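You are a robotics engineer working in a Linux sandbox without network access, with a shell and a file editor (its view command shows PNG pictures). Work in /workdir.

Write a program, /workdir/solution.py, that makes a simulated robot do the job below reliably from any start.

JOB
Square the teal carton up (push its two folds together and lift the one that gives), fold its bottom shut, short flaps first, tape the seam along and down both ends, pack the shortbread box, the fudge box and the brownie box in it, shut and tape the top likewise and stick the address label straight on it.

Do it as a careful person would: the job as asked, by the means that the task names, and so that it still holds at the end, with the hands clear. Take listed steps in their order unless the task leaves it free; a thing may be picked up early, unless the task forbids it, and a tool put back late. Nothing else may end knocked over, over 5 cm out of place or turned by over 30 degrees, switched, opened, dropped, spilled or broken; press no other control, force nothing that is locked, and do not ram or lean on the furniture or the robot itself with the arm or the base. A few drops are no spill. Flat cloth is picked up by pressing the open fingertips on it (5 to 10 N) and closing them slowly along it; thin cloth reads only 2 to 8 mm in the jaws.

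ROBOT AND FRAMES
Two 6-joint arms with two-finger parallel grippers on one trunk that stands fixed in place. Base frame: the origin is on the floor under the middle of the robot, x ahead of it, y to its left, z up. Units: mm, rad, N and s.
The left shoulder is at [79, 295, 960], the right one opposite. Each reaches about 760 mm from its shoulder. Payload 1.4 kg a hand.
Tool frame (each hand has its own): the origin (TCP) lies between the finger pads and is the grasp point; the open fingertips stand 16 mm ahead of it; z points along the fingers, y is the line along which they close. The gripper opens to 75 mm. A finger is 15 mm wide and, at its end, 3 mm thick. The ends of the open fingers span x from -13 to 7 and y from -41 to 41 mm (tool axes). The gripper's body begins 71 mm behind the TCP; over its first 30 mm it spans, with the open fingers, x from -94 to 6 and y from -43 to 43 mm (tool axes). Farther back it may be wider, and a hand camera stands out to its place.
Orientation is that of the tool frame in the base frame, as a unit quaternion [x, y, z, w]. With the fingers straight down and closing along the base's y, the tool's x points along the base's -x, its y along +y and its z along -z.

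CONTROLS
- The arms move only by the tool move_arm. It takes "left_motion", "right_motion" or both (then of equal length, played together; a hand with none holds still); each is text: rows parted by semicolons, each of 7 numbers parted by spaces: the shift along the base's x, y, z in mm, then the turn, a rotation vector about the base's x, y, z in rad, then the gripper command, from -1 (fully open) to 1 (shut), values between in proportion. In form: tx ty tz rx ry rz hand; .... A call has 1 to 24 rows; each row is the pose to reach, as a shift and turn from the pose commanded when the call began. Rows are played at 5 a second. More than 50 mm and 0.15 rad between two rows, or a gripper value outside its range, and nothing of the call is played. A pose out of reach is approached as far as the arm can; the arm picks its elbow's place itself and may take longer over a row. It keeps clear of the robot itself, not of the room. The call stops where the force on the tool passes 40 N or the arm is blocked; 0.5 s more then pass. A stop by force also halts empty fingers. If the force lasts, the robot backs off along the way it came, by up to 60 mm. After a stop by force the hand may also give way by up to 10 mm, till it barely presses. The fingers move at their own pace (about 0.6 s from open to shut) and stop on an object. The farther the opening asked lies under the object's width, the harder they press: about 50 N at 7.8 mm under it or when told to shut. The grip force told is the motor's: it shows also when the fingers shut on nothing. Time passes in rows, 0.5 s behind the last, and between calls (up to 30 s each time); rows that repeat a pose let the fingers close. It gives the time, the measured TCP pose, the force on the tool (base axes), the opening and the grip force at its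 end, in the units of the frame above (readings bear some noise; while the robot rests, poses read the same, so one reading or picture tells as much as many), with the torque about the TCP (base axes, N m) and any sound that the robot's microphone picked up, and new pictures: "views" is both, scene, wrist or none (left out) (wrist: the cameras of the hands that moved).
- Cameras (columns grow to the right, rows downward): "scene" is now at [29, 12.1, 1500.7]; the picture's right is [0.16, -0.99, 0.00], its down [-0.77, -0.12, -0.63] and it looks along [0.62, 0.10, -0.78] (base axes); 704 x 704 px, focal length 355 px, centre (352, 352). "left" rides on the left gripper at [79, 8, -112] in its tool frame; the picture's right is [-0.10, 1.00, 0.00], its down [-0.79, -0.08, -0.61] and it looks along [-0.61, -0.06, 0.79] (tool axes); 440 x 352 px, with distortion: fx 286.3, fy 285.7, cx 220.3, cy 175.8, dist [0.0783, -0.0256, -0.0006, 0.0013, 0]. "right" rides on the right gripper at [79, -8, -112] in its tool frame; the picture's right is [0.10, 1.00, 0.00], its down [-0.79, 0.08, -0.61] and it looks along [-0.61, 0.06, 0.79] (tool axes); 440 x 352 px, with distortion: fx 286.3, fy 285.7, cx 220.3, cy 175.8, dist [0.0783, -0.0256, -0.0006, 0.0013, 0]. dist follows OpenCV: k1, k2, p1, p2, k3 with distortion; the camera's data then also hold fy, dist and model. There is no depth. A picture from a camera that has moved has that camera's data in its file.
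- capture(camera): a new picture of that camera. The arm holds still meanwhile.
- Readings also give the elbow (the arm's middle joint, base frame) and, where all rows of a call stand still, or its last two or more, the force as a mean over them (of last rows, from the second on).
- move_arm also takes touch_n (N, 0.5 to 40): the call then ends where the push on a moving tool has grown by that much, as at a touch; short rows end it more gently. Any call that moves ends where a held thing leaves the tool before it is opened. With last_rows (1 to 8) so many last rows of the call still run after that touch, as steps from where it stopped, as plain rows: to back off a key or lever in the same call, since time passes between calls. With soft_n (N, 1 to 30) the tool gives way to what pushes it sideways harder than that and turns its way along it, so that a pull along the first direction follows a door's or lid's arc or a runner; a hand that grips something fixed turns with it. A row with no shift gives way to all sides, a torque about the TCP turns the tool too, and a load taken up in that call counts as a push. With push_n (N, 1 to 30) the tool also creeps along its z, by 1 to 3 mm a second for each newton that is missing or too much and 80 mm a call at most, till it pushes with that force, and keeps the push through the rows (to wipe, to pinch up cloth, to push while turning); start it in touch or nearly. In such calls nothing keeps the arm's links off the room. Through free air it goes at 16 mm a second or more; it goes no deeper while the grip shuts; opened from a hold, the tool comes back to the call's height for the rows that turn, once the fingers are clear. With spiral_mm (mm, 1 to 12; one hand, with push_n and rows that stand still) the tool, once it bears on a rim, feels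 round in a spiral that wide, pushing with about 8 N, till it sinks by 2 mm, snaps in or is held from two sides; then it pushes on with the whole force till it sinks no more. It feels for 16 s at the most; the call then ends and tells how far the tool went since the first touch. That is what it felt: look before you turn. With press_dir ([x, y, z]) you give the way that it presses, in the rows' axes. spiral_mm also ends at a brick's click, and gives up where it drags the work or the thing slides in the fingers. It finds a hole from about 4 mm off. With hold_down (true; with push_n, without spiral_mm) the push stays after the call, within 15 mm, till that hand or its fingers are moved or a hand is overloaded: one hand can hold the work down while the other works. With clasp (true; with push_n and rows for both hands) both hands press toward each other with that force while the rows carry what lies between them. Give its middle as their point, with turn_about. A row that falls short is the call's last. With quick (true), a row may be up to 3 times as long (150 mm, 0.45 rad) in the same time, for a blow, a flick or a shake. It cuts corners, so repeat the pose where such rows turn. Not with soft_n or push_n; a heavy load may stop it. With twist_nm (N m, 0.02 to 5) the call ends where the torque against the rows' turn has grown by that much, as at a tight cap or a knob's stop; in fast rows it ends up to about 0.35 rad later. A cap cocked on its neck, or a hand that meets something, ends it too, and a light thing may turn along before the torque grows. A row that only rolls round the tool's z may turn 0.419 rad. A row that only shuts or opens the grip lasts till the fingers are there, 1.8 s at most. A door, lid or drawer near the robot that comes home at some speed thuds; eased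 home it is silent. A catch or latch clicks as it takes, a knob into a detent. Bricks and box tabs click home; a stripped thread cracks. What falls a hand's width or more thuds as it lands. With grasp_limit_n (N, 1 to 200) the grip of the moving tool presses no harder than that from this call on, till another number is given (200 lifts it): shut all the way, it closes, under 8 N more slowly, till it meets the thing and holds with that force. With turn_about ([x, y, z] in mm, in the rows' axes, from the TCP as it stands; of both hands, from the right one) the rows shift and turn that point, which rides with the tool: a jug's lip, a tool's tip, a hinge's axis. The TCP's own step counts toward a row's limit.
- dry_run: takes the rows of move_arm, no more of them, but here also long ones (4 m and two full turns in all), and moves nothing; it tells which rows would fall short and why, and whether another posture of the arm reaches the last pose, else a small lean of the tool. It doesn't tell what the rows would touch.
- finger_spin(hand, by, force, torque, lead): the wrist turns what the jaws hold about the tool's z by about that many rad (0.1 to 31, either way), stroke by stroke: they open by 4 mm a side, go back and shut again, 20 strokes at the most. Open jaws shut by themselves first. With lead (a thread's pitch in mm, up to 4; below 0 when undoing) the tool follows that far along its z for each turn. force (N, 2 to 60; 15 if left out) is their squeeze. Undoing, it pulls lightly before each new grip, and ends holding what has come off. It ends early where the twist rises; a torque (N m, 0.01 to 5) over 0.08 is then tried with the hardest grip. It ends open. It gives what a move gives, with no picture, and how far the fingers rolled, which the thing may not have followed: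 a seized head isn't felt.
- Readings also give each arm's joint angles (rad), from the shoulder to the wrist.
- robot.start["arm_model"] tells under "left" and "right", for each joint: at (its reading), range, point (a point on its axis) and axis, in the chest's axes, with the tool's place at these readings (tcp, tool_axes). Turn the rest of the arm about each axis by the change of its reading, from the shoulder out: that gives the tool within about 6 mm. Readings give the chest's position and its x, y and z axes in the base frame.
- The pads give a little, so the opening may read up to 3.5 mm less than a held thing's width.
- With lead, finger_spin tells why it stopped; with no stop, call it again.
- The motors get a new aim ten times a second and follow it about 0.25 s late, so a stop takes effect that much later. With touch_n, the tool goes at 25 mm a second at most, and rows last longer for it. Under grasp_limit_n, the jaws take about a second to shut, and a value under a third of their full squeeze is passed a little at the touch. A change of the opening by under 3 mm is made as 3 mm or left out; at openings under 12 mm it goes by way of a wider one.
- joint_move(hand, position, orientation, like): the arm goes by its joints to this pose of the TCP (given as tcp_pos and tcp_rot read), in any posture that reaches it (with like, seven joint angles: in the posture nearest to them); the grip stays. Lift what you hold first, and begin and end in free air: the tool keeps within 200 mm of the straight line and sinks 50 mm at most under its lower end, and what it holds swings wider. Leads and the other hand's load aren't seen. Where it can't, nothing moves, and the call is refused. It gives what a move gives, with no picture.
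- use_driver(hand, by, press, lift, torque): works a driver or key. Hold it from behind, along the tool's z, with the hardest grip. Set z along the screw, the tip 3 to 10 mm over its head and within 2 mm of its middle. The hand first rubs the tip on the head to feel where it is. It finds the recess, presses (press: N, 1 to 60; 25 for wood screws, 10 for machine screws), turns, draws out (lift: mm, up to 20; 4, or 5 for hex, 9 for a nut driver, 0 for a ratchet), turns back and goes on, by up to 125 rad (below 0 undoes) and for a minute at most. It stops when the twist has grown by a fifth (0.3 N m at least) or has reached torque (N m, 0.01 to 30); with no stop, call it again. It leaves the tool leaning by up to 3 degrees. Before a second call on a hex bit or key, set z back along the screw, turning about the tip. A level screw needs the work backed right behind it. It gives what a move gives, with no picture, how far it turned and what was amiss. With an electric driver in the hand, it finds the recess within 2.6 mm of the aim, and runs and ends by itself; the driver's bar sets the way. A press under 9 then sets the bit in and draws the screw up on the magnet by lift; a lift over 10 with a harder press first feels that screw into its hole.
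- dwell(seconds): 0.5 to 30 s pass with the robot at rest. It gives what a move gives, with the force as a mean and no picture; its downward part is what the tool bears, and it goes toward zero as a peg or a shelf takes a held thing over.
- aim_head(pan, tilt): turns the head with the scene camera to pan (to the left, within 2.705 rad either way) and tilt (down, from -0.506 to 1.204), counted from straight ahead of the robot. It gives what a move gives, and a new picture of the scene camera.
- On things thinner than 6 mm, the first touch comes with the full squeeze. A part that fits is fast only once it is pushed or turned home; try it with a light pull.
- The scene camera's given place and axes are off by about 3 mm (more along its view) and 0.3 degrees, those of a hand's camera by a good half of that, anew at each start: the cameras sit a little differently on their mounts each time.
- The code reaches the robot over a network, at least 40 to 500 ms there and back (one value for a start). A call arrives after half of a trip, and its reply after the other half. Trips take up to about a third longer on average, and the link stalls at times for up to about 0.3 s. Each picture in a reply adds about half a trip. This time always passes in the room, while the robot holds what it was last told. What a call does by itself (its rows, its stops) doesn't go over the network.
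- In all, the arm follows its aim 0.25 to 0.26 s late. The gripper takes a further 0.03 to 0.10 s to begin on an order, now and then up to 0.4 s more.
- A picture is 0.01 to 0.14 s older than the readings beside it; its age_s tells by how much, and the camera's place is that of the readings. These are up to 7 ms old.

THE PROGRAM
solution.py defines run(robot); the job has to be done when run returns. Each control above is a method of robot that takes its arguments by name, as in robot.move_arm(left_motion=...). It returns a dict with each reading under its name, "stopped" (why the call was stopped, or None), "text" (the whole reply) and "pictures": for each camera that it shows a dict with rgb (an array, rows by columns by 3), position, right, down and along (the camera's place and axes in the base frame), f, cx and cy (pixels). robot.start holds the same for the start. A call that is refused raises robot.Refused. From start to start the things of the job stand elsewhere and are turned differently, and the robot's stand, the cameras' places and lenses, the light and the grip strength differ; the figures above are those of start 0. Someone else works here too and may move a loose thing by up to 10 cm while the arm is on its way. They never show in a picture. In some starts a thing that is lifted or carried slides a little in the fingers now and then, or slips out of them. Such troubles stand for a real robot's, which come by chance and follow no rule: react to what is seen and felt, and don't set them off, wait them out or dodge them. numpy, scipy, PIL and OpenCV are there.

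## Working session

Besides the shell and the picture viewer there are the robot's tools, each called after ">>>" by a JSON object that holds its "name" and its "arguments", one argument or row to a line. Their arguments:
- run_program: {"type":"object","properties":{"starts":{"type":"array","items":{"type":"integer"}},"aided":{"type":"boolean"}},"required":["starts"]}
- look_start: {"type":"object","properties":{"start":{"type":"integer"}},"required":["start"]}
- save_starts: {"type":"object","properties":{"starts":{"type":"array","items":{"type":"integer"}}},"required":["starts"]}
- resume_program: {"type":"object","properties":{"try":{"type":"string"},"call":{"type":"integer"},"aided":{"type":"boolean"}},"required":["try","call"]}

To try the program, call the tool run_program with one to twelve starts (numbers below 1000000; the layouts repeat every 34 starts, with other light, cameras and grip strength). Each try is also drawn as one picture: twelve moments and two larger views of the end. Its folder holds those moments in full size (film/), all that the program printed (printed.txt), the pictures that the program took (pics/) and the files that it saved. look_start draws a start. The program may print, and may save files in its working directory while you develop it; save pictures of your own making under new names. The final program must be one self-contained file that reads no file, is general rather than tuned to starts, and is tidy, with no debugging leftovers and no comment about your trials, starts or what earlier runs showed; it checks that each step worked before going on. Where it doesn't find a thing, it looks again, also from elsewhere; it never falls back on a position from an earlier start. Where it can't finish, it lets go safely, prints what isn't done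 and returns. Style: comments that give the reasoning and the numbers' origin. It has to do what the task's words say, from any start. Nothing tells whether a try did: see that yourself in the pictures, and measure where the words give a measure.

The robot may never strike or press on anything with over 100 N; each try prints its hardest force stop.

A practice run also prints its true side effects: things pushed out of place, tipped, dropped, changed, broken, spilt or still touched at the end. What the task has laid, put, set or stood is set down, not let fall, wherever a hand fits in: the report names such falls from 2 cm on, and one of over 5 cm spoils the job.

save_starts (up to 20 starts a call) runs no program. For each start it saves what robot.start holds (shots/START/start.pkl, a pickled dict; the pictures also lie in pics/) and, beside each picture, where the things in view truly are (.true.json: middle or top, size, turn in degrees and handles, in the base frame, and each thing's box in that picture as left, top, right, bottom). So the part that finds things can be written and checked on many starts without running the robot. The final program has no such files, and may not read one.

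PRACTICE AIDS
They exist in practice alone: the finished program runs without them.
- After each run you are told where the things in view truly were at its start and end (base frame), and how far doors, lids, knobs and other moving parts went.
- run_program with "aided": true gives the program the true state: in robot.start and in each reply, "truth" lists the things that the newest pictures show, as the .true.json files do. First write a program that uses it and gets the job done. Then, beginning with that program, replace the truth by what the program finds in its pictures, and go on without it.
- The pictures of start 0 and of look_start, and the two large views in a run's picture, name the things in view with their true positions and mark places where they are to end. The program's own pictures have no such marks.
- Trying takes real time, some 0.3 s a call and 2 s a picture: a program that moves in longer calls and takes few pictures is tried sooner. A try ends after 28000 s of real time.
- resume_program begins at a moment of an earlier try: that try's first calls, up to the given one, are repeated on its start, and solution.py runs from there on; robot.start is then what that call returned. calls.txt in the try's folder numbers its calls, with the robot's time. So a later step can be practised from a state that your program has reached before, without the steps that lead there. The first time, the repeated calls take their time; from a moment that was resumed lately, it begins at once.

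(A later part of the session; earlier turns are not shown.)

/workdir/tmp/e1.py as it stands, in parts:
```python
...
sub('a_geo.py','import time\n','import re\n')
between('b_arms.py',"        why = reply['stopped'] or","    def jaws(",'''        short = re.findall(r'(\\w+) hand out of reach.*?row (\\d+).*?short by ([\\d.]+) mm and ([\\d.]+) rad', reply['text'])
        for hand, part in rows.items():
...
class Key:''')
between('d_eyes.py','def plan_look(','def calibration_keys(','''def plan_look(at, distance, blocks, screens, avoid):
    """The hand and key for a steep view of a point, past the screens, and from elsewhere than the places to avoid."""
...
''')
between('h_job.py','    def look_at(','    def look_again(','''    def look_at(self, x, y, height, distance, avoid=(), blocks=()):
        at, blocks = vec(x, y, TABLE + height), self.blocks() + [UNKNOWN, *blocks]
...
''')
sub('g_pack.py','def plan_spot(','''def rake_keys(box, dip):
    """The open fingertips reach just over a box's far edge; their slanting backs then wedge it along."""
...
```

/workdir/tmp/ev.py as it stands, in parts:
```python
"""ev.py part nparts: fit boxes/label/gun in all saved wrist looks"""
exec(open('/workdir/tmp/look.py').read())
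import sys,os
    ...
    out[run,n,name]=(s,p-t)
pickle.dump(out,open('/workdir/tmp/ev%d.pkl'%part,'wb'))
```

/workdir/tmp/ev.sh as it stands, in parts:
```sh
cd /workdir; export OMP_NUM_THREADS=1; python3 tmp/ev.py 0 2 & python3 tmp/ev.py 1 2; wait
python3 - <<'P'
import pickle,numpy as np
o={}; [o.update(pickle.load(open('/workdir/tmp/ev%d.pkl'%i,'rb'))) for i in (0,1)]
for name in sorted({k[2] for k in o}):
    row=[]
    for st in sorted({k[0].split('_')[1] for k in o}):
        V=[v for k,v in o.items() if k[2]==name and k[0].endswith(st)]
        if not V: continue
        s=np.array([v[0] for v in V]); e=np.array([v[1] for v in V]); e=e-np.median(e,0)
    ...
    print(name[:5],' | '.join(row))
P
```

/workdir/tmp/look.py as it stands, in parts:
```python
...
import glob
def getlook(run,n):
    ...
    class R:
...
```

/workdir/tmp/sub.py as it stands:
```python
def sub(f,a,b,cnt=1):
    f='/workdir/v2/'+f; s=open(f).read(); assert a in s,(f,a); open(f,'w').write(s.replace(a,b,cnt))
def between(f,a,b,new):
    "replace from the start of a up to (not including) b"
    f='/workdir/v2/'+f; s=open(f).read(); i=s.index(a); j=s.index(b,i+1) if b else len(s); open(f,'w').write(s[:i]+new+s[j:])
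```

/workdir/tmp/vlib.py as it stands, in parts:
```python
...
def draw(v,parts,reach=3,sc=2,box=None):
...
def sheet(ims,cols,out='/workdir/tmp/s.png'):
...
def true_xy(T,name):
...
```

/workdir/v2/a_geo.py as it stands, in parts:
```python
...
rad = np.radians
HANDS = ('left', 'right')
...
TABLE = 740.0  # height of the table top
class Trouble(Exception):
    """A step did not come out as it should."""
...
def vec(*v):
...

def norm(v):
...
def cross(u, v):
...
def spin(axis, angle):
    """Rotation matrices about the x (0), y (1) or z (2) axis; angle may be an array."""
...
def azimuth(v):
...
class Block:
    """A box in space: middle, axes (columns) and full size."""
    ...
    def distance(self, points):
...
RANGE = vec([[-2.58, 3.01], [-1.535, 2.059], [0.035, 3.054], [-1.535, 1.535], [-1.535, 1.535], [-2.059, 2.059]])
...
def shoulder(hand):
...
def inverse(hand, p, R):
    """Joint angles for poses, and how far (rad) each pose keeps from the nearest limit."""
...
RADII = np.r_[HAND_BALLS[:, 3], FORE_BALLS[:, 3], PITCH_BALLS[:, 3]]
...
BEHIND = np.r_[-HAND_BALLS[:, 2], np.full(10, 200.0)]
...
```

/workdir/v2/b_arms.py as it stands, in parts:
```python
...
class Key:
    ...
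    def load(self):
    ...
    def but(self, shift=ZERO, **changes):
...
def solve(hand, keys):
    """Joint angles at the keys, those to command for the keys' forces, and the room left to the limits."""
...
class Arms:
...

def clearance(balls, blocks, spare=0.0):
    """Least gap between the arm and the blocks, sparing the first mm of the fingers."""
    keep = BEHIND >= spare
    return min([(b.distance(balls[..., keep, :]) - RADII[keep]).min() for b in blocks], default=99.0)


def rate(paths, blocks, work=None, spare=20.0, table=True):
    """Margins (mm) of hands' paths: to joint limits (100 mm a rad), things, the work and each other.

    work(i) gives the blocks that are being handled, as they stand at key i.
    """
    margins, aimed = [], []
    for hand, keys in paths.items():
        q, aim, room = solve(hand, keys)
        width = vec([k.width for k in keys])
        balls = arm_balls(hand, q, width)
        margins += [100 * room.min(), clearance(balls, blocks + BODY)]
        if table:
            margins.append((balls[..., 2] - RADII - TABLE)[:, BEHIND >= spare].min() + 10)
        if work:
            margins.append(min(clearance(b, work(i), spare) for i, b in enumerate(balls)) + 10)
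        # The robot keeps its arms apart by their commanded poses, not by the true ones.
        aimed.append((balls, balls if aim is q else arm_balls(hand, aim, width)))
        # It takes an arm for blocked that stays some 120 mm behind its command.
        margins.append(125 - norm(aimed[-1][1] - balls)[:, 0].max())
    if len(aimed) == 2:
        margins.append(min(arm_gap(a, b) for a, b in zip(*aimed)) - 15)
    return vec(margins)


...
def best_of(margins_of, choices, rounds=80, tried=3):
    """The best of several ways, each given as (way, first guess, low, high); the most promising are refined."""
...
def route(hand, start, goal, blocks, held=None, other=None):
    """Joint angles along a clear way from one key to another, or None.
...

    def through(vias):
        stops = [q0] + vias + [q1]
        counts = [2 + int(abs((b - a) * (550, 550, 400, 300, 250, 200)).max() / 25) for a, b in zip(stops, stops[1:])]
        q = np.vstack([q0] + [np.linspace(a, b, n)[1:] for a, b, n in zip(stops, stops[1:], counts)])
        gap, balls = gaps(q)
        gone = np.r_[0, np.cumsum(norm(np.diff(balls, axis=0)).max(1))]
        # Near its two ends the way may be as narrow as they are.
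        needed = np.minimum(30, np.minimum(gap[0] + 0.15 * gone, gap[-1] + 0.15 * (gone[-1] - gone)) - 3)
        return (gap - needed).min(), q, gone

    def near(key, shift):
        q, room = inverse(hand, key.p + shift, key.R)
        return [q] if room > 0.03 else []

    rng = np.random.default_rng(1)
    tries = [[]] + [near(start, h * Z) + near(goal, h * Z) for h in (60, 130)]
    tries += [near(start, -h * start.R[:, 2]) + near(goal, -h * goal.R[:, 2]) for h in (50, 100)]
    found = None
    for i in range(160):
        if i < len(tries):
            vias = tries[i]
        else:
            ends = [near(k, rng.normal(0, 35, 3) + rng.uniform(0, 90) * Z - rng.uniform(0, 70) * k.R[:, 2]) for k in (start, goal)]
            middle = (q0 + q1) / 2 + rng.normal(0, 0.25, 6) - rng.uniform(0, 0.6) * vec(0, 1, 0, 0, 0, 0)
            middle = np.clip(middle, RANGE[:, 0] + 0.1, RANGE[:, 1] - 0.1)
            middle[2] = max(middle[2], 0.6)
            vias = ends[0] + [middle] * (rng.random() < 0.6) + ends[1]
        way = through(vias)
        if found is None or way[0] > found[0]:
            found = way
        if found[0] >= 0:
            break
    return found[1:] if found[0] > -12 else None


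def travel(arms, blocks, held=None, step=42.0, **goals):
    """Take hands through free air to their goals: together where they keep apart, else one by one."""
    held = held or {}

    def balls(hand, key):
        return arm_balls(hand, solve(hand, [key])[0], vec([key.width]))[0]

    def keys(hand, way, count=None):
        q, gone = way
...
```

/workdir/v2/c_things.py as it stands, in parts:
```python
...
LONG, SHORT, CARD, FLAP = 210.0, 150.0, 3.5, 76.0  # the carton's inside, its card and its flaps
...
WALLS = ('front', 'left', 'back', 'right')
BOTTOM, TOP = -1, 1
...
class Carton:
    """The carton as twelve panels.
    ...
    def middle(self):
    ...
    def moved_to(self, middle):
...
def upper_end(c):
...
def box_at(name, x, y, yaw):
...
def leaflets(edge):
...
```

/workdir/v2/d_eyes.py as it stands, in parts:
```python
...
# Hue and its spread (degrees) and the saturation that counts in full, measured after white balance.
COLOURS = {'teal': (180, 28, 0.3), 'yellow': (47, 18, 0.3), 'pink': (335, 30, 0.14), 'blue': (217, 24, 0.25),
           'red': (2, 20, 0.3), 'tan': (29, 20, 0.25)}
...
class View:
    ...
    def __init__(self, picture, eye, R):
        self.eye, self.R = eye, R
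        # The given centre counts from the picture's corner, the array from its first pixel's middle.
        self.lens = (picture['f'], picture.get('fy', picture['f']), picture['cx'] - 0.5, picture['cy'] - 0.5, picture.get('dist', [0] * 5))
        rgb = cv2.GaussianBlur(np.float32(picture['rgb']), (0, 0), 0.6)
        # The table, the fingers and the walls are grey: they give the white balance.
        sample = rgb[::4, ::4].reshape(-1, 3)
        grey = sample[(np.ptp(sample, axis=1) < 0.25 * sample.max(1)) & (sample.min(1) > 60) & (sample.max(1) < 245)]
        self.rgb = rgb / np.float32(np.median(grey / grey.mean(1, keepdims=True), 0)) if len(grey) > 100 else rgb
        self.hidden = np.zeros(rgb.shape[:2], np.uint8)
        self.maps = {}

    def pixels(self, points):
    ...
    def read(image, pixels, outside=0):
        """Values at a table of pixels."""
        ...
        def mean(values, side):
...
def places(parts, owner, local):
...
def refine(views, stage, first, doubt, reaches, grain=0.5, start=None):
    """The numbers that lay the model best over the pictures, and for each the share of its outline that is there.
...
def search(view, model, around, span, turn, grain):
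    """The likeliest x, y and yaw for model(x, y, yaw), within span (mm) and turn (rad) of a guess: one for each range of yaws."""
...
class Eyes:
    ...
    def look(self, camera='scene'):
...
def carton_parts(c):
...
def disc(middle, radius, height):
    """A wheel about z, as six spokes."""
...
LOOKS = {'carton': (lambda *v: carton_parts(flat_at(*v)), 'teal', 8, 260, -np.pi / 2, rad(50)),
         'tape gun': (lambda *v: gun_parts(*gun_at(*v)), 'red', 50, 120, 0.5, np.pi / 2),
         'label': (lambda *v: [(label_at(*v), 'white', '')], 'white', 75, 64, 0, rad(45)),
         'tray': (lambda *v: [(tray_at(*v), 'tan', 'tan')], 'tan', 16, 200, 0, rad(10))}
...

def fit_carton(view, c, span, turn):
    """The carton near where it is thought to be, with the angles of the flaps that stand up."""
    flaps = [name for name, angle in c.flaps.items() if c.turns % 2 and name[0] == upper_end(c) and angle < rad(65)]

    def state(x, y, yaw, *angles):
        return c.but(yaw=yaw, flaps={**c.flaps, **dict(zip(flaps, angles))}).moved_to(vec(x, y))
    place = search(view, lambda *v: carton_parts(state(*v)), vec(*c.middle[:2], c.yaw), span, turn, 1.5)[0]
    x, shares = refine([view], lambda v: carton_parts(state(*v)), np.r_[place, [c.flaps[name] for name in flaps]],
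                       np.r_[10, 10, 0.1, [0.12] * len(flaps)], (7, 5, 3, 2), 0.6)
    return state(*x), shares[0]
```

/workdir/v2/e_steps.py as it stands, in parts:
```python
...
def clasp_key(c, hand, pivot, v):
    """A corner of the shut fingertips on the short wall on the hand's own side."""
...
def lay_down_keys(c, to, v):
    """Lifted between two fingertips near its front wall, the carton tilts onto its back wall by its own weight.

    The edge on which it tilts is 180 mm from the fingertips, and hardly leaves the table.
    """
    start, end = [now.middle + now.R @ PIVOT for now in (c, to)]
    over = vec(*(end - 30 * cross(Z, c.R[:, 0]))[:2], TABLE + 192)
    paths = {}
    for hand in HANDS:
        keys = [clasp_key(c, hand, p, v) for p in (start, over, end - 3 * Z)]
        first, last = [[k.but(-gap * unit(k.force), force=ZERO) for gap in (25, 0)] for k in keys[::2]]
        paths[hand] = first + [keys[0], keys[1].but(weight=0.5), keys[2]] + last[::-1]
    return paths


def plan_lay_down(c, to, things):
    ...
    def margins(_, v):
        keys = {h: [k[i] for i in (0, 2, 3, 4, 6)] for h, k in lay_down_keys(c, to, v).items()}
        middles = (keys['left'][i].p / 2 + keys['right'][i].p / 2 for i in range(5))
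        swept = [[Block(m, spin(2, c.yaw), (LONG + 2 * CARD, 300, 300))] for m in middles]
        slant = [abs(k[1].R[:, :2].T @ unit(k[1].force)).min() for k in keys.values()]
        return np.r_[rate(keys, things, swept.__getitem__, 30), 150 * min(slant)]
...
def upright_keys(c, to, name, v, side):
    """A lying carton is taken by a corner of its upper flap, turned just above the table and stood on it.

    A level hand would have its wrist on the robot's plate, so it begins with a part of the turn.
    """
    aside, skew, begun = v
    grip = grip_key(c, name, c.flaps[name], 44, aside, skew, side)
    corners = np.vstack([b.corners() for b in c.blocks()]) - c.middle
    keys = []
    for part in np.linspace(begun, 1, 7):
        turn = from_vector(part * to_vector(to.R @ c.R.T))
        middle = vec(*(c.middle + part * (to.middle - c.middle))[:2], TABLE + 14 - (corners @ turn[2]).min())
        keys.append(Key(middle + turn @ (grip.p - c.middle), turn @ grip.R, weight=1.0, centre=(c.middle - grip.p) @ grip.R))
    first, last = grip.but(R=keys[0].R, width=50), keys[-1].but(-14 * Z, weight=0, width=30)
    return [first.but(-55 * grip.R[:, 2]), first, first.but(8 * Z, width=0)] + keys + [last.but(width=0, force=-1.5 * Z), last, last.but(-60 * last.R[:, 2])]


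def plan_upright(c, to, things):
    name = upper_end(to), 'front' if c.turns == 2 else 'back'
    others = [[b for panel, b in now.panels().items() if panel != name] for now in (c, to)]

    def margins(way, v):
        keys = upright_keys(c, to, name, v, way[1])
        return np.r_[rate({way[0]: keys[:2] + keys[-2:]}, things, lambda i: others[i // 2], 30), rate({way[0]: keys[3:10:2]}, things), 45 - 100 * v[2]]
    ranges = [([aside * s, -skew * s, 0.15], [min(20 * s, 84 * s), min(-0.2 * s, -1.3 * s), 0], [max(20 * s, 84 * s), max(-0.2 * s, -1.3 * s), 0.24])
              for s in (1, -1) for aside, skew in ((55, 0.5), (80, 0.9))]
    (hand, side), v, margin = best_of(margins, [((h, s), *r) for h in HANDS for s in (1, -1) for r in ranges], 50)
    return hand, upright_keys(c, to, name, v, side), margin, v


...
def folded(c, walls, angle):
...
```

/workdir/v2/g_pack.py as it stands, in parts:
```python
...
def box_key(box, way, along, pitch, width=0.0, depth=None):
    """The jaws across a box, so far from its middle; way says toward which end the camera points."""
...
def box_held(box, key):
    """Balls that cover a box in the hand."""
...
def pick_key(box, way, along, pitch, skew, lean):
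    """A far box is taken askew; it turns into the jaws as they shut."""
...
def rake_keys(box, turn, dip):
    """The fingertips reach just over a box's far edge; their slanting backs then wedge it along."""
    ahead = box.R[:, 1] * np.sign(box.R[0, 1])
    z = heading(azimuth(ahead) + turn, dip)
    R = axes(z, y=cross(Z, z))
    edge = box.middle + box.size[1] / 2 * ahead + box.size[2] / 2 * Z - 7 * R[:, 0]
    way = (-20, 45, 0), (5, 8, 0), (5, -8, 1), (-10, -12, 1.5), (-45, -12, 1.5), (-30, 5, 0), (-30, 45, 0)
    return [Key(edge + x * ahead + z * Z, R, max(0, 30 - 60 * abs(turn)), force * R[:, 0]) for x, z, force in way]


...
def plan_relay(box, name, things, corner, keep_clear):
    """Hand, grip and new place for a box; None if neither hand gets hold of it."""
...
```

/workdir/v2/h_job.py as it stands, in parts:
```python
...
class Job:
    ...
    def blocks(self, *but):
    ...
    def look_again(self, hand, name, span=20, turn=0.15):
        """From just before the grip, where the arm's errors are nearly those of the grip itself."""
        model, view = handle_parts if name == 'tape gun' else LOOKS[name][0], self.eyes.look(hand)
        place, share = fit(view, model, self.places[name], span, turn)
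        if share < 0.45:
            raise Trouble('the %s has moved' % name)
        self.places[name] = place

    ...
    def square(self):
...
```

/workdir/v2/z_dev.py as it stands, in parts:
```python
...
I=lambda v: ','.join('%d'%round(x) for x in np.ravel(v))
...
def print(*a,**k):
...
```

```bash
cd /workdir; rm -f tmp/cases.pkl; OMP_NUM_THREADS=1 python3 tmp/ev.py 0 1 077 079 081; tmp/ev.sh; cp v2/d_eyes.py tmp/d_eyes.bak; python3 - <<'E'
exec(open('/workdir/tmp/sub.py').read())
sub('d_eyes.py',"""        self.rgb = rgb / np.float32(np.median(grey / grey.mean(1, keepdims=True), 0)) if len(grey) > 100 else rgb
""","""        cast = np.median(grey / grey.mean(1, keepdims=True), 0) if len(grey) > 100 else np.ones(3)
        # Highlights are squeezed toward pure white whatever the cast, so they are spread out again first.
        self.rgb = np.float32(np.stack([np.interp(rgb[..., i], (0, 190, 235, 255), (0, 190 / k, 245 / k ** 0.6, 300)) for i, k in enumerate(cast)], -1))
""")
sub('d_eyes.py',"'blue': (217, 24, 0.25)","'blue': (211, 28, 0.2)")
E
echo; tmp/ev.sh
```

```text
267
brown 11 n12 s0.84 <.5:0 off:0 | 13 n20 s0.76 <.5:2 off:2 | 24 n18 s0.74 <.5:2 off:4 | 8 n33 s0.96 <.5:0 off:0
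fudge 11 n9 s1.00 <.5:0 off:0 | 13 n26 s0.87 <.5:2 off:1 | 24 n15 s0.87 <.5:2 off:1 | 8 n18 s0.87 <.5:0 off:1
label 11 n5 s0.89 <.5:0 off:2 | 13 n18 s0.84 <.5:3 off:1 | 24 n5 s0.95 <.5:0 off:0 | 8 n4 s0.96 <.5:0 off:0
short 11 n12 s0.95 <.5:0 off:0 | 13 n19 s0.86 <.5:0 off:5 | 24 n7 s0.94 <.5:0 off:1 | 8 n10 s0.99 <.5:0 off:0
tape  11 n6 s0.78 <.5:0 off:2 | 13 n17 s0.63 <.5:4 off:0 | 24 n6 s0.76 <.5:0 off:1 | 8 n7 s0.64 <.5:2 off:0

brown 11 n12 s0.87 <.5:0 off:0 | 13 n20 s0.84 <.5:1 off:0 | 24 n18 s0.81 <.5:0 off:4 | 8 n33 s0.99 <.5:0 off:0
fudge 11 n9 s1.00 <.5:0 off:0 | 13 n26 s0.87 <.5:1 off:1 | 24 n15 s0.87 <.5:2 off:1 | 8 n18 s0.88 <.5:0 off:1
label 11 n5 s0.89 <.5:0 off:2 | 13 n18 s0.80 <.5:4 off:2 | 24 n5 s0.96 <.5:0 off:0 | 8 n4 s0.96 <.5:0 off:0
short 11 n12 s0.95 <.5:0 off:0 | 13 n19 s0.85 <.5:1 off:5 | 24 n7 s0.94 <.5:0 off:1 | 8 n10 s0.99 <.5:0 off:0
tape  11 n6 s0.78 <.5:0 off:2 | 13 n17 s0.63 <.5:3 off:0 | 24 n6 s0.75 <.5:0 off:1 | 8 n7 s0.65 <.5:2 off:0
```

```bash
cd /workdir; cat > tmp/evs.py <<'E'
exec(open('/workdir/tmp/look.py').read())
import sys
o={}; [o.update(pickle.load(open('/workdir/tmp/ev%d.pkl'%i,'rb'))) for i in (0,1)]
ims=[]
for k,(s,e) in sorted(o.items(),key=lambda kv:kv[1][0])[:int(sys.argv[1])]:
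    v,j,T=getlook(*k[:2]); t=true_xy(T,k[2])[0]; p=t+e
    c=np.int32(v.pixels(vec(*p[:2],770+45*(k[2]=='label')))); x0,y0=np.clip(c[0]-100,0,240),np.clip(c[1]-75,0,130)
    im=draw(v,LOOKS[k[2]][0](*p),4,1.5,(x0,y0,x0+200,y0+150)); cv2.putText(im,'%s/%d %.2f %s'%(k[0][:3]+k[0][9:],k[1],s,I(e*(1,1,57))),(2,14),0,0.45,(0,160,0),2); ims.append(im)
sheet(ims,5)
E
OMP_NUM_THREADS=1 python3 tmp/evs.py 15
```

```text
(no output)
```

View /workdir/tmp/s.png

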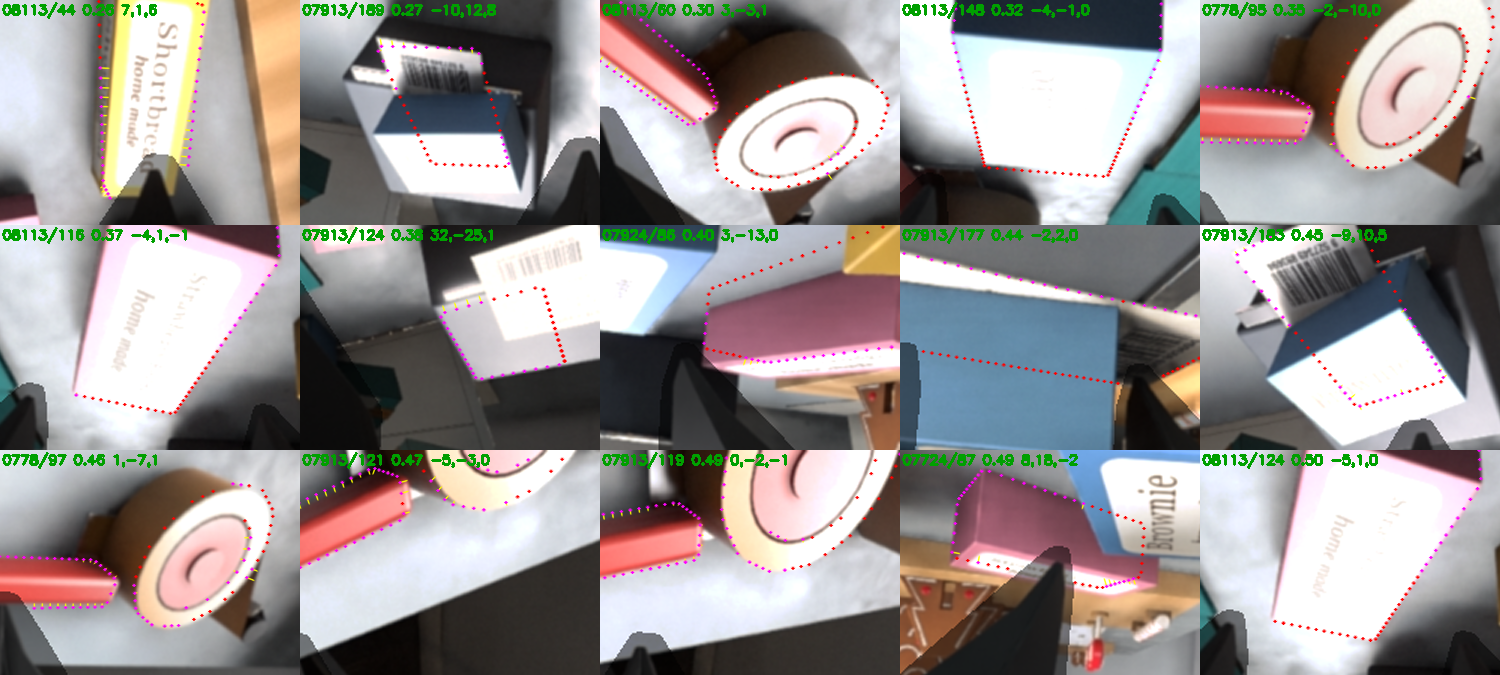

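```bash
cd /workdir; cat > tmp/t1.py <<'E'
exec(open('/workdir/tmp/look.py').read())
v,j,T=getlook('081_start11',319); name='shortbread box'
print({k:I(p*(1,1,57)) for k,p in j.places.items()},j.c.middle)
box=box_at(name,*j.places[name]); blocks=j.blocks(name)
_,hand,way,v,spot=plan_relay(box,name,blocks,(j.edge,j.places['tape gun'][1]-40),disc(j.c.middle,150,400))
g=pick_key(box,way,*v).but(40*Z,width=0); put=box_key(spot,way,*v[:2]).but(45*Z)
print(hand,way,v,I(spot.middle),np.degrees(azimuth(spot.R[:,0])))
print(solve(hand,[g,put])[0],rate({hand:[g]},blocks),rate({hand:[put]},blocks))
print(route(hand,g,put,blocks,box_held(spot,put.but(-45*Z))) is None, route(hand,g,put,blocks) is None)
E
OMP_NUM_THREADS=1 python3 tmp/t1.py; grep -n "RANGE =" -A2 v2/a_geo.py; grep -n "class Block" -A28 v2/a_geo.py
```

```text
{'tray': '408,411,0', 'label': '499,216,9', 'fudge box': '278,158,-40', 'brownie box': '374,157,2', 'tape gun': '368,-381,50', 'shortbread box': '266,-75,61'} [454.25 -83.24 792.25]
right -1 [-16.46  -0.87   0.     0.  ] 518,-421,759 59.99999999999999
[[ 0.72  0.12  2.82 -0.64  0.27 -0.24]
 [-0.46  0.88  1.36  0.82  0.87 -1.47]] [ 23.44  12.84  67.44 125.  ] [ 58.74  76.1   72.44 125.  ]
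True False
107:RANGE = vec([[-2.58, 3.01], [-1.535, 2.059], [0.035, 3.054], [-1.535, 1.535], [-1.535, 1.535], [-2.059, 2.059]])
108-UPPER, FORE = 264.0, np.hypot(245, 60)
109-TOOL = vec([[0, 0, 1], [0, 1, 0], [-1, 0, 0]])  # tool axes in the last link's
82:class Block:
83-    """A box in space: middle, axes (columns) and full size."""
84-
85-    def __init__(self, middle, R, size):
86-        self.middle, self.R, self.size = vec(middle), R, vec(size)
87-
88-    def distance(self, points):
89-        d = abs((points - self.middle) @ self.R) - self.size / 2
90-        return norm(np.maximum(d, 0)) + np.minimum(d.max(-1), 0)
91-
92-    def at(self, *local):
93-        return self.middle + self.R @ vec(local)
94-
95-    def corners(self):
96-        signs = vec([[i, j, k] for i in (-1, 1) for j in (-1, 1) for k in (-1, 1)])
97-        return self.middle + (signs * self.size / 2) @ self.R.T
98-
99-    def placed(self, origin, R):
100-        return Block(origin + R @ self.middle, R @ self.R, self.size)
101-
102-
103-# -------------------------------------------------------------- kinematics
104-# Link lengths and ranges are those of robot.start["arm_model"]. The six angles
105-# used here are shoulder yaw, shoulder pitch, elbow, wrist pitch, wrist yaw, roll.
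106-
107-RANGE = vec([[-2.58, 3.01], [-1.535, 2.059], [0.035, 3.054], [-1.535, 1.535], [-1.535, 1.535], [-2.059, 2.059]])
108-UPPER, FORE = 264.0, np.hypot(245, 60)
109-TOOL = vec([[0, 0, 1], [0, 1, 0], [-1, 0, 0]])  # tool axes in the last link's
110-TIP = vec(44, 0, 182.3)  # fingertips from the wrist, in tool axes
```

```bash
cd /workdir; cat > tmp/e2.py <<'E'
exec(open('tmp/sub.py').read())
between('b_arms.py','def clearance(','def rate(','''def clearance(balls, blocks, spare=0.0):
    """Least gap between the arm and the blocks, sparing the first mm of the fingers."""
    keep = BEHIND >= spare
    gaps = [(b.distance(balls[..., keep, :]) - RADII[keep]).min() for b in blocks]
    # A sheet of card may pass between the balls: then there are some close to both of its faces.
    for sheet in (b for b, gap in zip(blocks, gaps[:]) if b.size[2] < 5 and gap < 16):
        local = (balls - sheet.middle) @ sheet.R
        inset = (sheet.size[:2] / 2 - abs(local[..., :2])).min(-1)
        gaps.append(-np.minimum(*[np.where(abs(local[..., 2] - side) < 9, inset, -99).max(-1) for side in (-9, 9)]).max())
    return min(gaps, default=99.0)


''')
between('b_arms.py','    def through(vias):','def travel(','''    def through(vias):
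        stops = [q0] + vias + [q1]
        counts = [2 + int(abs((b - a) * (550, 550, 400, 300, 250, 200)).max() / 25) for a, b in zip(stops, stops[1:])]
        q = np.vstack([q0] + [np.linspace(a, b, n)[1:] for a, b, n in zip(stops, stops[1:], counts)])
        gap, balls = gaps(q)
        gone = np.r_[0, np.cumsum(norm(np.diff(balls, axis=0)).max(1))]
        # Near its two ends the way may be as narrow as they are.
        spare = gap - np.minimum(30, np.minimum(gap[0] + 0.15 * gone, gap[-1] + 0.15 * (gone[-1] - gone)) - 3)
        return spare.min(), q, gone, vias, spare.argmin(), np.searchsorted(np.cumsum(vec(counts) - 1), spare.argmin())

    def near(key, shift):
        q, room = inverse(hand, key.p + shift, key.R)
        return [q] if room > 0.03 else []

    def varied(q, spread, lift):
        q = q + rng.normal(0, spread, 6) - rng.uniform(0, lift) * vec(0, 1, 0, 0, 0, 0)
        return np.clip(q, np.maximum(RANGE[:, 0] + 0.1, (-9, -9, 0.6, -9, -9, -9)), RANGE[:, 1] - 0.1)

    rng = np.random.default_rng(1)
    tries = [[]] + [near(start, h * Z) + near(goal, h * Z) for h in (60, 130)]
    tries += [near(start, -h * start.R[:, 2]) + near(goal, -h * goal.R[:, 2]) for h in (50, 100)]
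    found = None
    for i in range(400):
        if i < len(tries):
            vias = tries[i]
        elif i < 70:
            ends = [near(k, rng.normal(0, 35, 3) + rng.uniform(0, 90) * Z - rng.uniform(0, 70) * k.R[:, 2]) for k in (start, goal)]
            vias = ends[0] + [varied((q0 + q1) / 2, 0.25, 0.6)] * (rng.random() < 0.6) + ends[1]
        else:  # the best way so far is bent where it is narrowest
            _, q, _, vias, narrowest, leg = found
            size = rng.uniform(0.03, 0.25)
            vias = vias[:leg] + [varied(q[narrowest], size, size)] + vias[leg:]
            if len(vias) > 1 and rng.random() < len(vias) / 6:
                del vias[rng.choice([k for k in (leg - 1, leg + 1) if 0 <= k < len(vias)])]
        way = through(vias)
        if found is None or way[0] > found[0]:
            found = way
        if found[0] >= -i / 40:
            break
    return found[1:3] if found[0] > -14 else None


''')
sub('g_pack.py','(-20, 45, 0), (5, 8, 0), (5, -8, 1),','(-20, 45, 0), (8, 8, 0), (7, -8, 1),')
sub('h_job.py',"""        if share < 0.45:
            raise Trouble('the %s has moved' % name)
""","""        # Glare may wash out most of a thing, but the rest would hardly fit just there by chance.
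        if share < (0.25 if norm((place - self.places[name])[:2]) < 12 else 0.45):
            raise Trouble('the %s has moved' % name)
""")
between('d_eyes.py','def fit_carton(',None,'''def fit_carton(view, c, span, turn):
    """The carton near where it is thought to be, with the angles of the flaps that stand up.

    Until its short flaps are folded, it may spring back out of square.
    """
    flaps = [name for name, angle in c.flaps.items() if c.turns % 2 and name[0] == upper_end(c) and angle < rad(65)]

    def state(x, y, yaw, shear=c.shear, *angles):
        return c.but(yaw=yaw, shear=shear, flaps={**c.flaps, **dict(zip(flaps, angles))}).moved_to(vec(x, y))
    place = search(view, lambda *v: carton_parts(state(*v)), vec(*c.middle[:2], c.yaw), span, turn, 1.5)[0]
    x, shares = refine([view], lambda v: carton_parts(state(*v)), np.r_[place, c.shear, [c.flaps[name] for name in flaps]],
                       np.r_[10, 10, 0.1, 0.1 if (BOTTOM, 'left') in flaps else 1e-4, [0.12] * len(flaps)], (7, 5, 3, 2), 0.6)
    return state(*x), shares[0]
''')
E
python3 tmp/e2.py; time OMP_NUM_THREADS=1 python3 tmp/t1.py | tail -1; cat > tmp/t2.py <<'E'
exec(open('/workdir/tmp/look.py').read())
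for n in (171,173,178,180):
    v,j,T=getlook('081_start8',n); c,s=fit_carton(v,j.c,30,.2); print(n,I(c.middle[:2]),I(np.degrees([c.yaw,c.shear]+[c.flaps[BOTTOM,w] for w in WALLS])),'%.2f'%s)
for x,y in ((470,-60),(500,-110),(470,-130),(500,-170),(480,-220)):
  row=[]
  for yaw in (-45,-55,-65,-75):
    c=folded(Carton(0,0,rad(yaw),1,np.pi/2),WALLS,np.pi/2).but(turns=2).moved_to(vec(x,y)); to=c.but(turns=3,yaw=rad(-52)).moved_to(vec(470,y-20))
    h,k,m,v=plan_upright(c,to,[leaflets(240)]); row.append('%d: %s %d@%d %s'%(yaw,h[0],m.min(),m.argmin(),I(v*(1,57,57))))
  print(x,y,' | '.join(row))
E
time OMP_NUM_THREADS=1 python3 tmp/t2.py
```

```text
False False
171 514,-128 -50,82,-31,-3,1,4 0.97
173 514,-128 -50,82,-32,-3,1,5 0.97
178 481,-127 -49,82,-31,-4,1,5 0.97
180 480,-129 -51,83,-30,-3,4,5 0.96
470 -60 -45: l 13@1 20,-51,12 | -55: l 21@1 20,-57,13 | -65: l 23@1 20,-49,11 | -75: l 24@9 20,-45,12
500 -110 -45: l 13@1 20,-36,12 | -55: l 19@1 20,-56,10 | -65: l 26@9 20,-50,11 | -75: l 28@1 32,-39,8
470 -130 -45: l 8@1 20,-67,14 | -55: l 14@1 20,-61,14 | -65: l 18@1 20,-58,10 | -75: l 23@1 20,-51,10
500 -170 -45: l -6@3 84,-74,14 | -55: l 14@3 20,-62,13 | -65: l 20@1 20,-57,10 | -75: l 25@1 31,-49,9
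480 -220 -45: l 0@1 36,-74,14 | -55: r -4@3 72,-46,12 | -65: l 7@3 37,-67,12 | -75: r 13@3 48,-28,10
real	0m5.986s
user	0m5.594s
sys	0m0.181s

real	0m16.431s
user	0m15.894s
sys	0m0.079s
```

```bash
cd /workdir; cat > tmp/e2.py <<'E'
exec(open('tmp/sub.py').read())
between('e_steps.py',"    ranges = [([aside * s, -skew * s, 0.15]","    (hand, side), v, margin = best_of(margins, [((h, s), *r) for h in HANDS for s in (1, -1) for r in ranges], 50)","""    ranges = [([aside * s, -skew * s, 0.15], [-50, min(0, -1.1 * s), 0], [50, max(0, -1.1 * s), 0.24]) for s in (1, -1) for aside, skew in ((20, 0.6), (0, 0.9))]
""")
sub('e_steps.py',"upper_end(to), 'front' if c.turns == 2 else 'back'","TOP, 'front'")
sub('e_steps.py','taken by a corner of its upper flap','taken by its upper flap')
sub('e_steps.py',"    over = vec(*(end - 30 * cross(Z, c.R[:, 0]))[:2], TABLE + 192)\n","    over = vec(*(end - 30 * cross(Z, to.R[:, 0]))[:2], TABLE + 192)\n")
sub('e_steps.py',"keys = [clasp_key(c, hand, p, v) for p in (start, over, end - 3 * Z)]","keys = [clasp_key(now, hand, p, v) for now, p in ((c, start), (to, over), (to, end - 3 * Z))]")
sub('e_steps.py',"swept = [[Block(m, spin(2, c.yaw), (LONG + 2 * CARD, 300, 300))] for m in middles]","swept = [[Block(m, spin(2, now.yaw), (LONG + 2 * CARD, 300, 300))] for m, now in zip(middles, (c, c, to, to, to))]")
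E
python3 tmp/e2.py; cat > tmp/t2.py <<'E'
exec(open('/workdir/tmp/lib2.py').read())
import sys
for x,y in [((450,-80),(485,-130),(470,-130)),((450,-160),(485,-180),(470,-230))][int(sys.argv[1])]:
  st=vec(x,y,azimuth(vec(x,y,0)-shoulder('left')-60*Y)); th=[leaflets(x-260 if x<460 else 240)]
  c=folded(Carton(0,0,st[2],1,np.pi/2),WALLS,np.pi/2).moved_to(st)
  for d,sh in ((0,(15,20)),(-12,(15,20)),(-12,(0,35)),(-20,(0,35))):
    l=c.but(turns=2,yaw=st[2]+rad(d)).moved_to(st[:2]+sh); to=l.but(turns=3,yaw=st[2]).moved_to(st)
    m0=plan_lay_down(c,l,th)[1]; h,k,m,v=plan_upright(l,to,th); print(x,y,'%d'%np.degrees(st[2]),d,sh,'lay',I(m0),'up %s %d@%d %s'%(h[0],m.min(),m.argmin(),I(v*(1,57,57))))
E
export OMP_NUM_THREADS=1; python3 tmp/t2.py 0 > tmp/o1 & python3 tmp/t2.py 1 > tmp/o2; wait; cat tmp/o1 tmp/o2
```

```text
450 -80 -48 0 (15, 20) lay 35,46,103,28,83,35,31,110,17,86,138,38 up l 21@1 0,-63,11
450 -80 -48 -12 (15, 20) lay 31,46,73,30,90,34,56,111,20,86,147,35 up l 23@1 6,-56,12
450 -80 -48 -12 (0, 35) lay 33,46,82,29,87,34,56,110,20,87,146,36 up l 21@1 -3,-59,12
450 -80 -48 -20 (0, 35) lay 36,47,103,28,83,34,57,108,20,88,145,32 up l 19@1 -11,-52,13
485 -130 -49 0 (15, 20) lay 54,83,87,30,85,30,48,102,16,87,141,34 up l 21@1 2,-63,9
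485 -130 -49 -12 (15, 20) lay 43,47,73,30,88,31,95,96,16,84,138,34 up l 27@1 6,-56,10
485 -130 -49 -12 (0, 35) lay 38,47,73,30,88,31,95,96,16,84,139,34 up l 26@1 6,-56,11
485 -130 -49 -20 (0, 35) lay 45,47,73,30,90,31,95,96,16,85,141,34 up l 26@1 7,-49,9
470 -130 -50 0 (15, 20) lay 50,73,107,31,85,26,60,96,18,89,143,32 up l 19@1 2,-63,12
470 -130 -50 -12 (15, 20) lay 55,84,104,28,85,30,100,107,16,87,139,37 up l 25@1 3,-58,10
470 -130 -50 -12 (0, 35) lay 52,78,104,28,85,30,100,107,16,87,140,37 up l 26@9 0,-60,11
470 -130 -50 -20 (0, 35) lay 41,40,74,29,90,30,108,94,17,86,142,33 up l 25@9 9,-54,11
450 -160 -53 0 (15, 20) lay 47,72,81,32,86,32,47,102,17,89,145,31 up l 8@1 -4,-63,13
450 -160 -53 -12 (15, 20) lay 44,73,75,31,89,28,96,94,18,87,146,33 up l 23@1 1,-63,12
450 -160 -53 -12 (0, 35) lay 55,81,88,30,86,30,96,97,17,87,145,35 up l 18@1 2,-63,12
450 -160 -53 -20 (0, 35) lay 41,67,75,33,89,27,95,97,18,87,149,31 up l 20@1 5,-56,13
485 -180 -51 0 (15, 20) lay 54,73,88,33,86,29,71,96,14,88,143,31 up l 16@1 0,-63,8
485 -180 -51 -12 (15, 20) lay 54,73,88,33,88,30,106,96,14,84,140,31 up l 23@1 2,-59,10
485 -180 -51 -12 (0, 35) lay 54,73,88,33,88,30,106,96,14,84,141,31 up l 21@1 3,-60,10
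485 -180 -51 -20 (0, 35) lay 54,73,88,33,88,30,107,96,14,84,142,31 up l 26@1 6,-54,10
470 -230 -55 0 (15, 20) lay 60,73,88,32,86,28,90,115,12,89,142,31 up l 9@1 -10,-63,6
470 -230 -55 -12 (15, 20) lay 61,84,79,31,88,28,103,98,12,86,140,31 up l 17@1 0,-63,9
470 -230 -55 -12 (0, 35) lay 61,84,79,31,88,28,104,98,12,86,141,31 up l 14@1 1,-63,12
470 -230 -55 -20 (0, 35) lay 61,84,79,31,88,28,102,98,12,86,141,31 up l 23@1 4,-60,11
```

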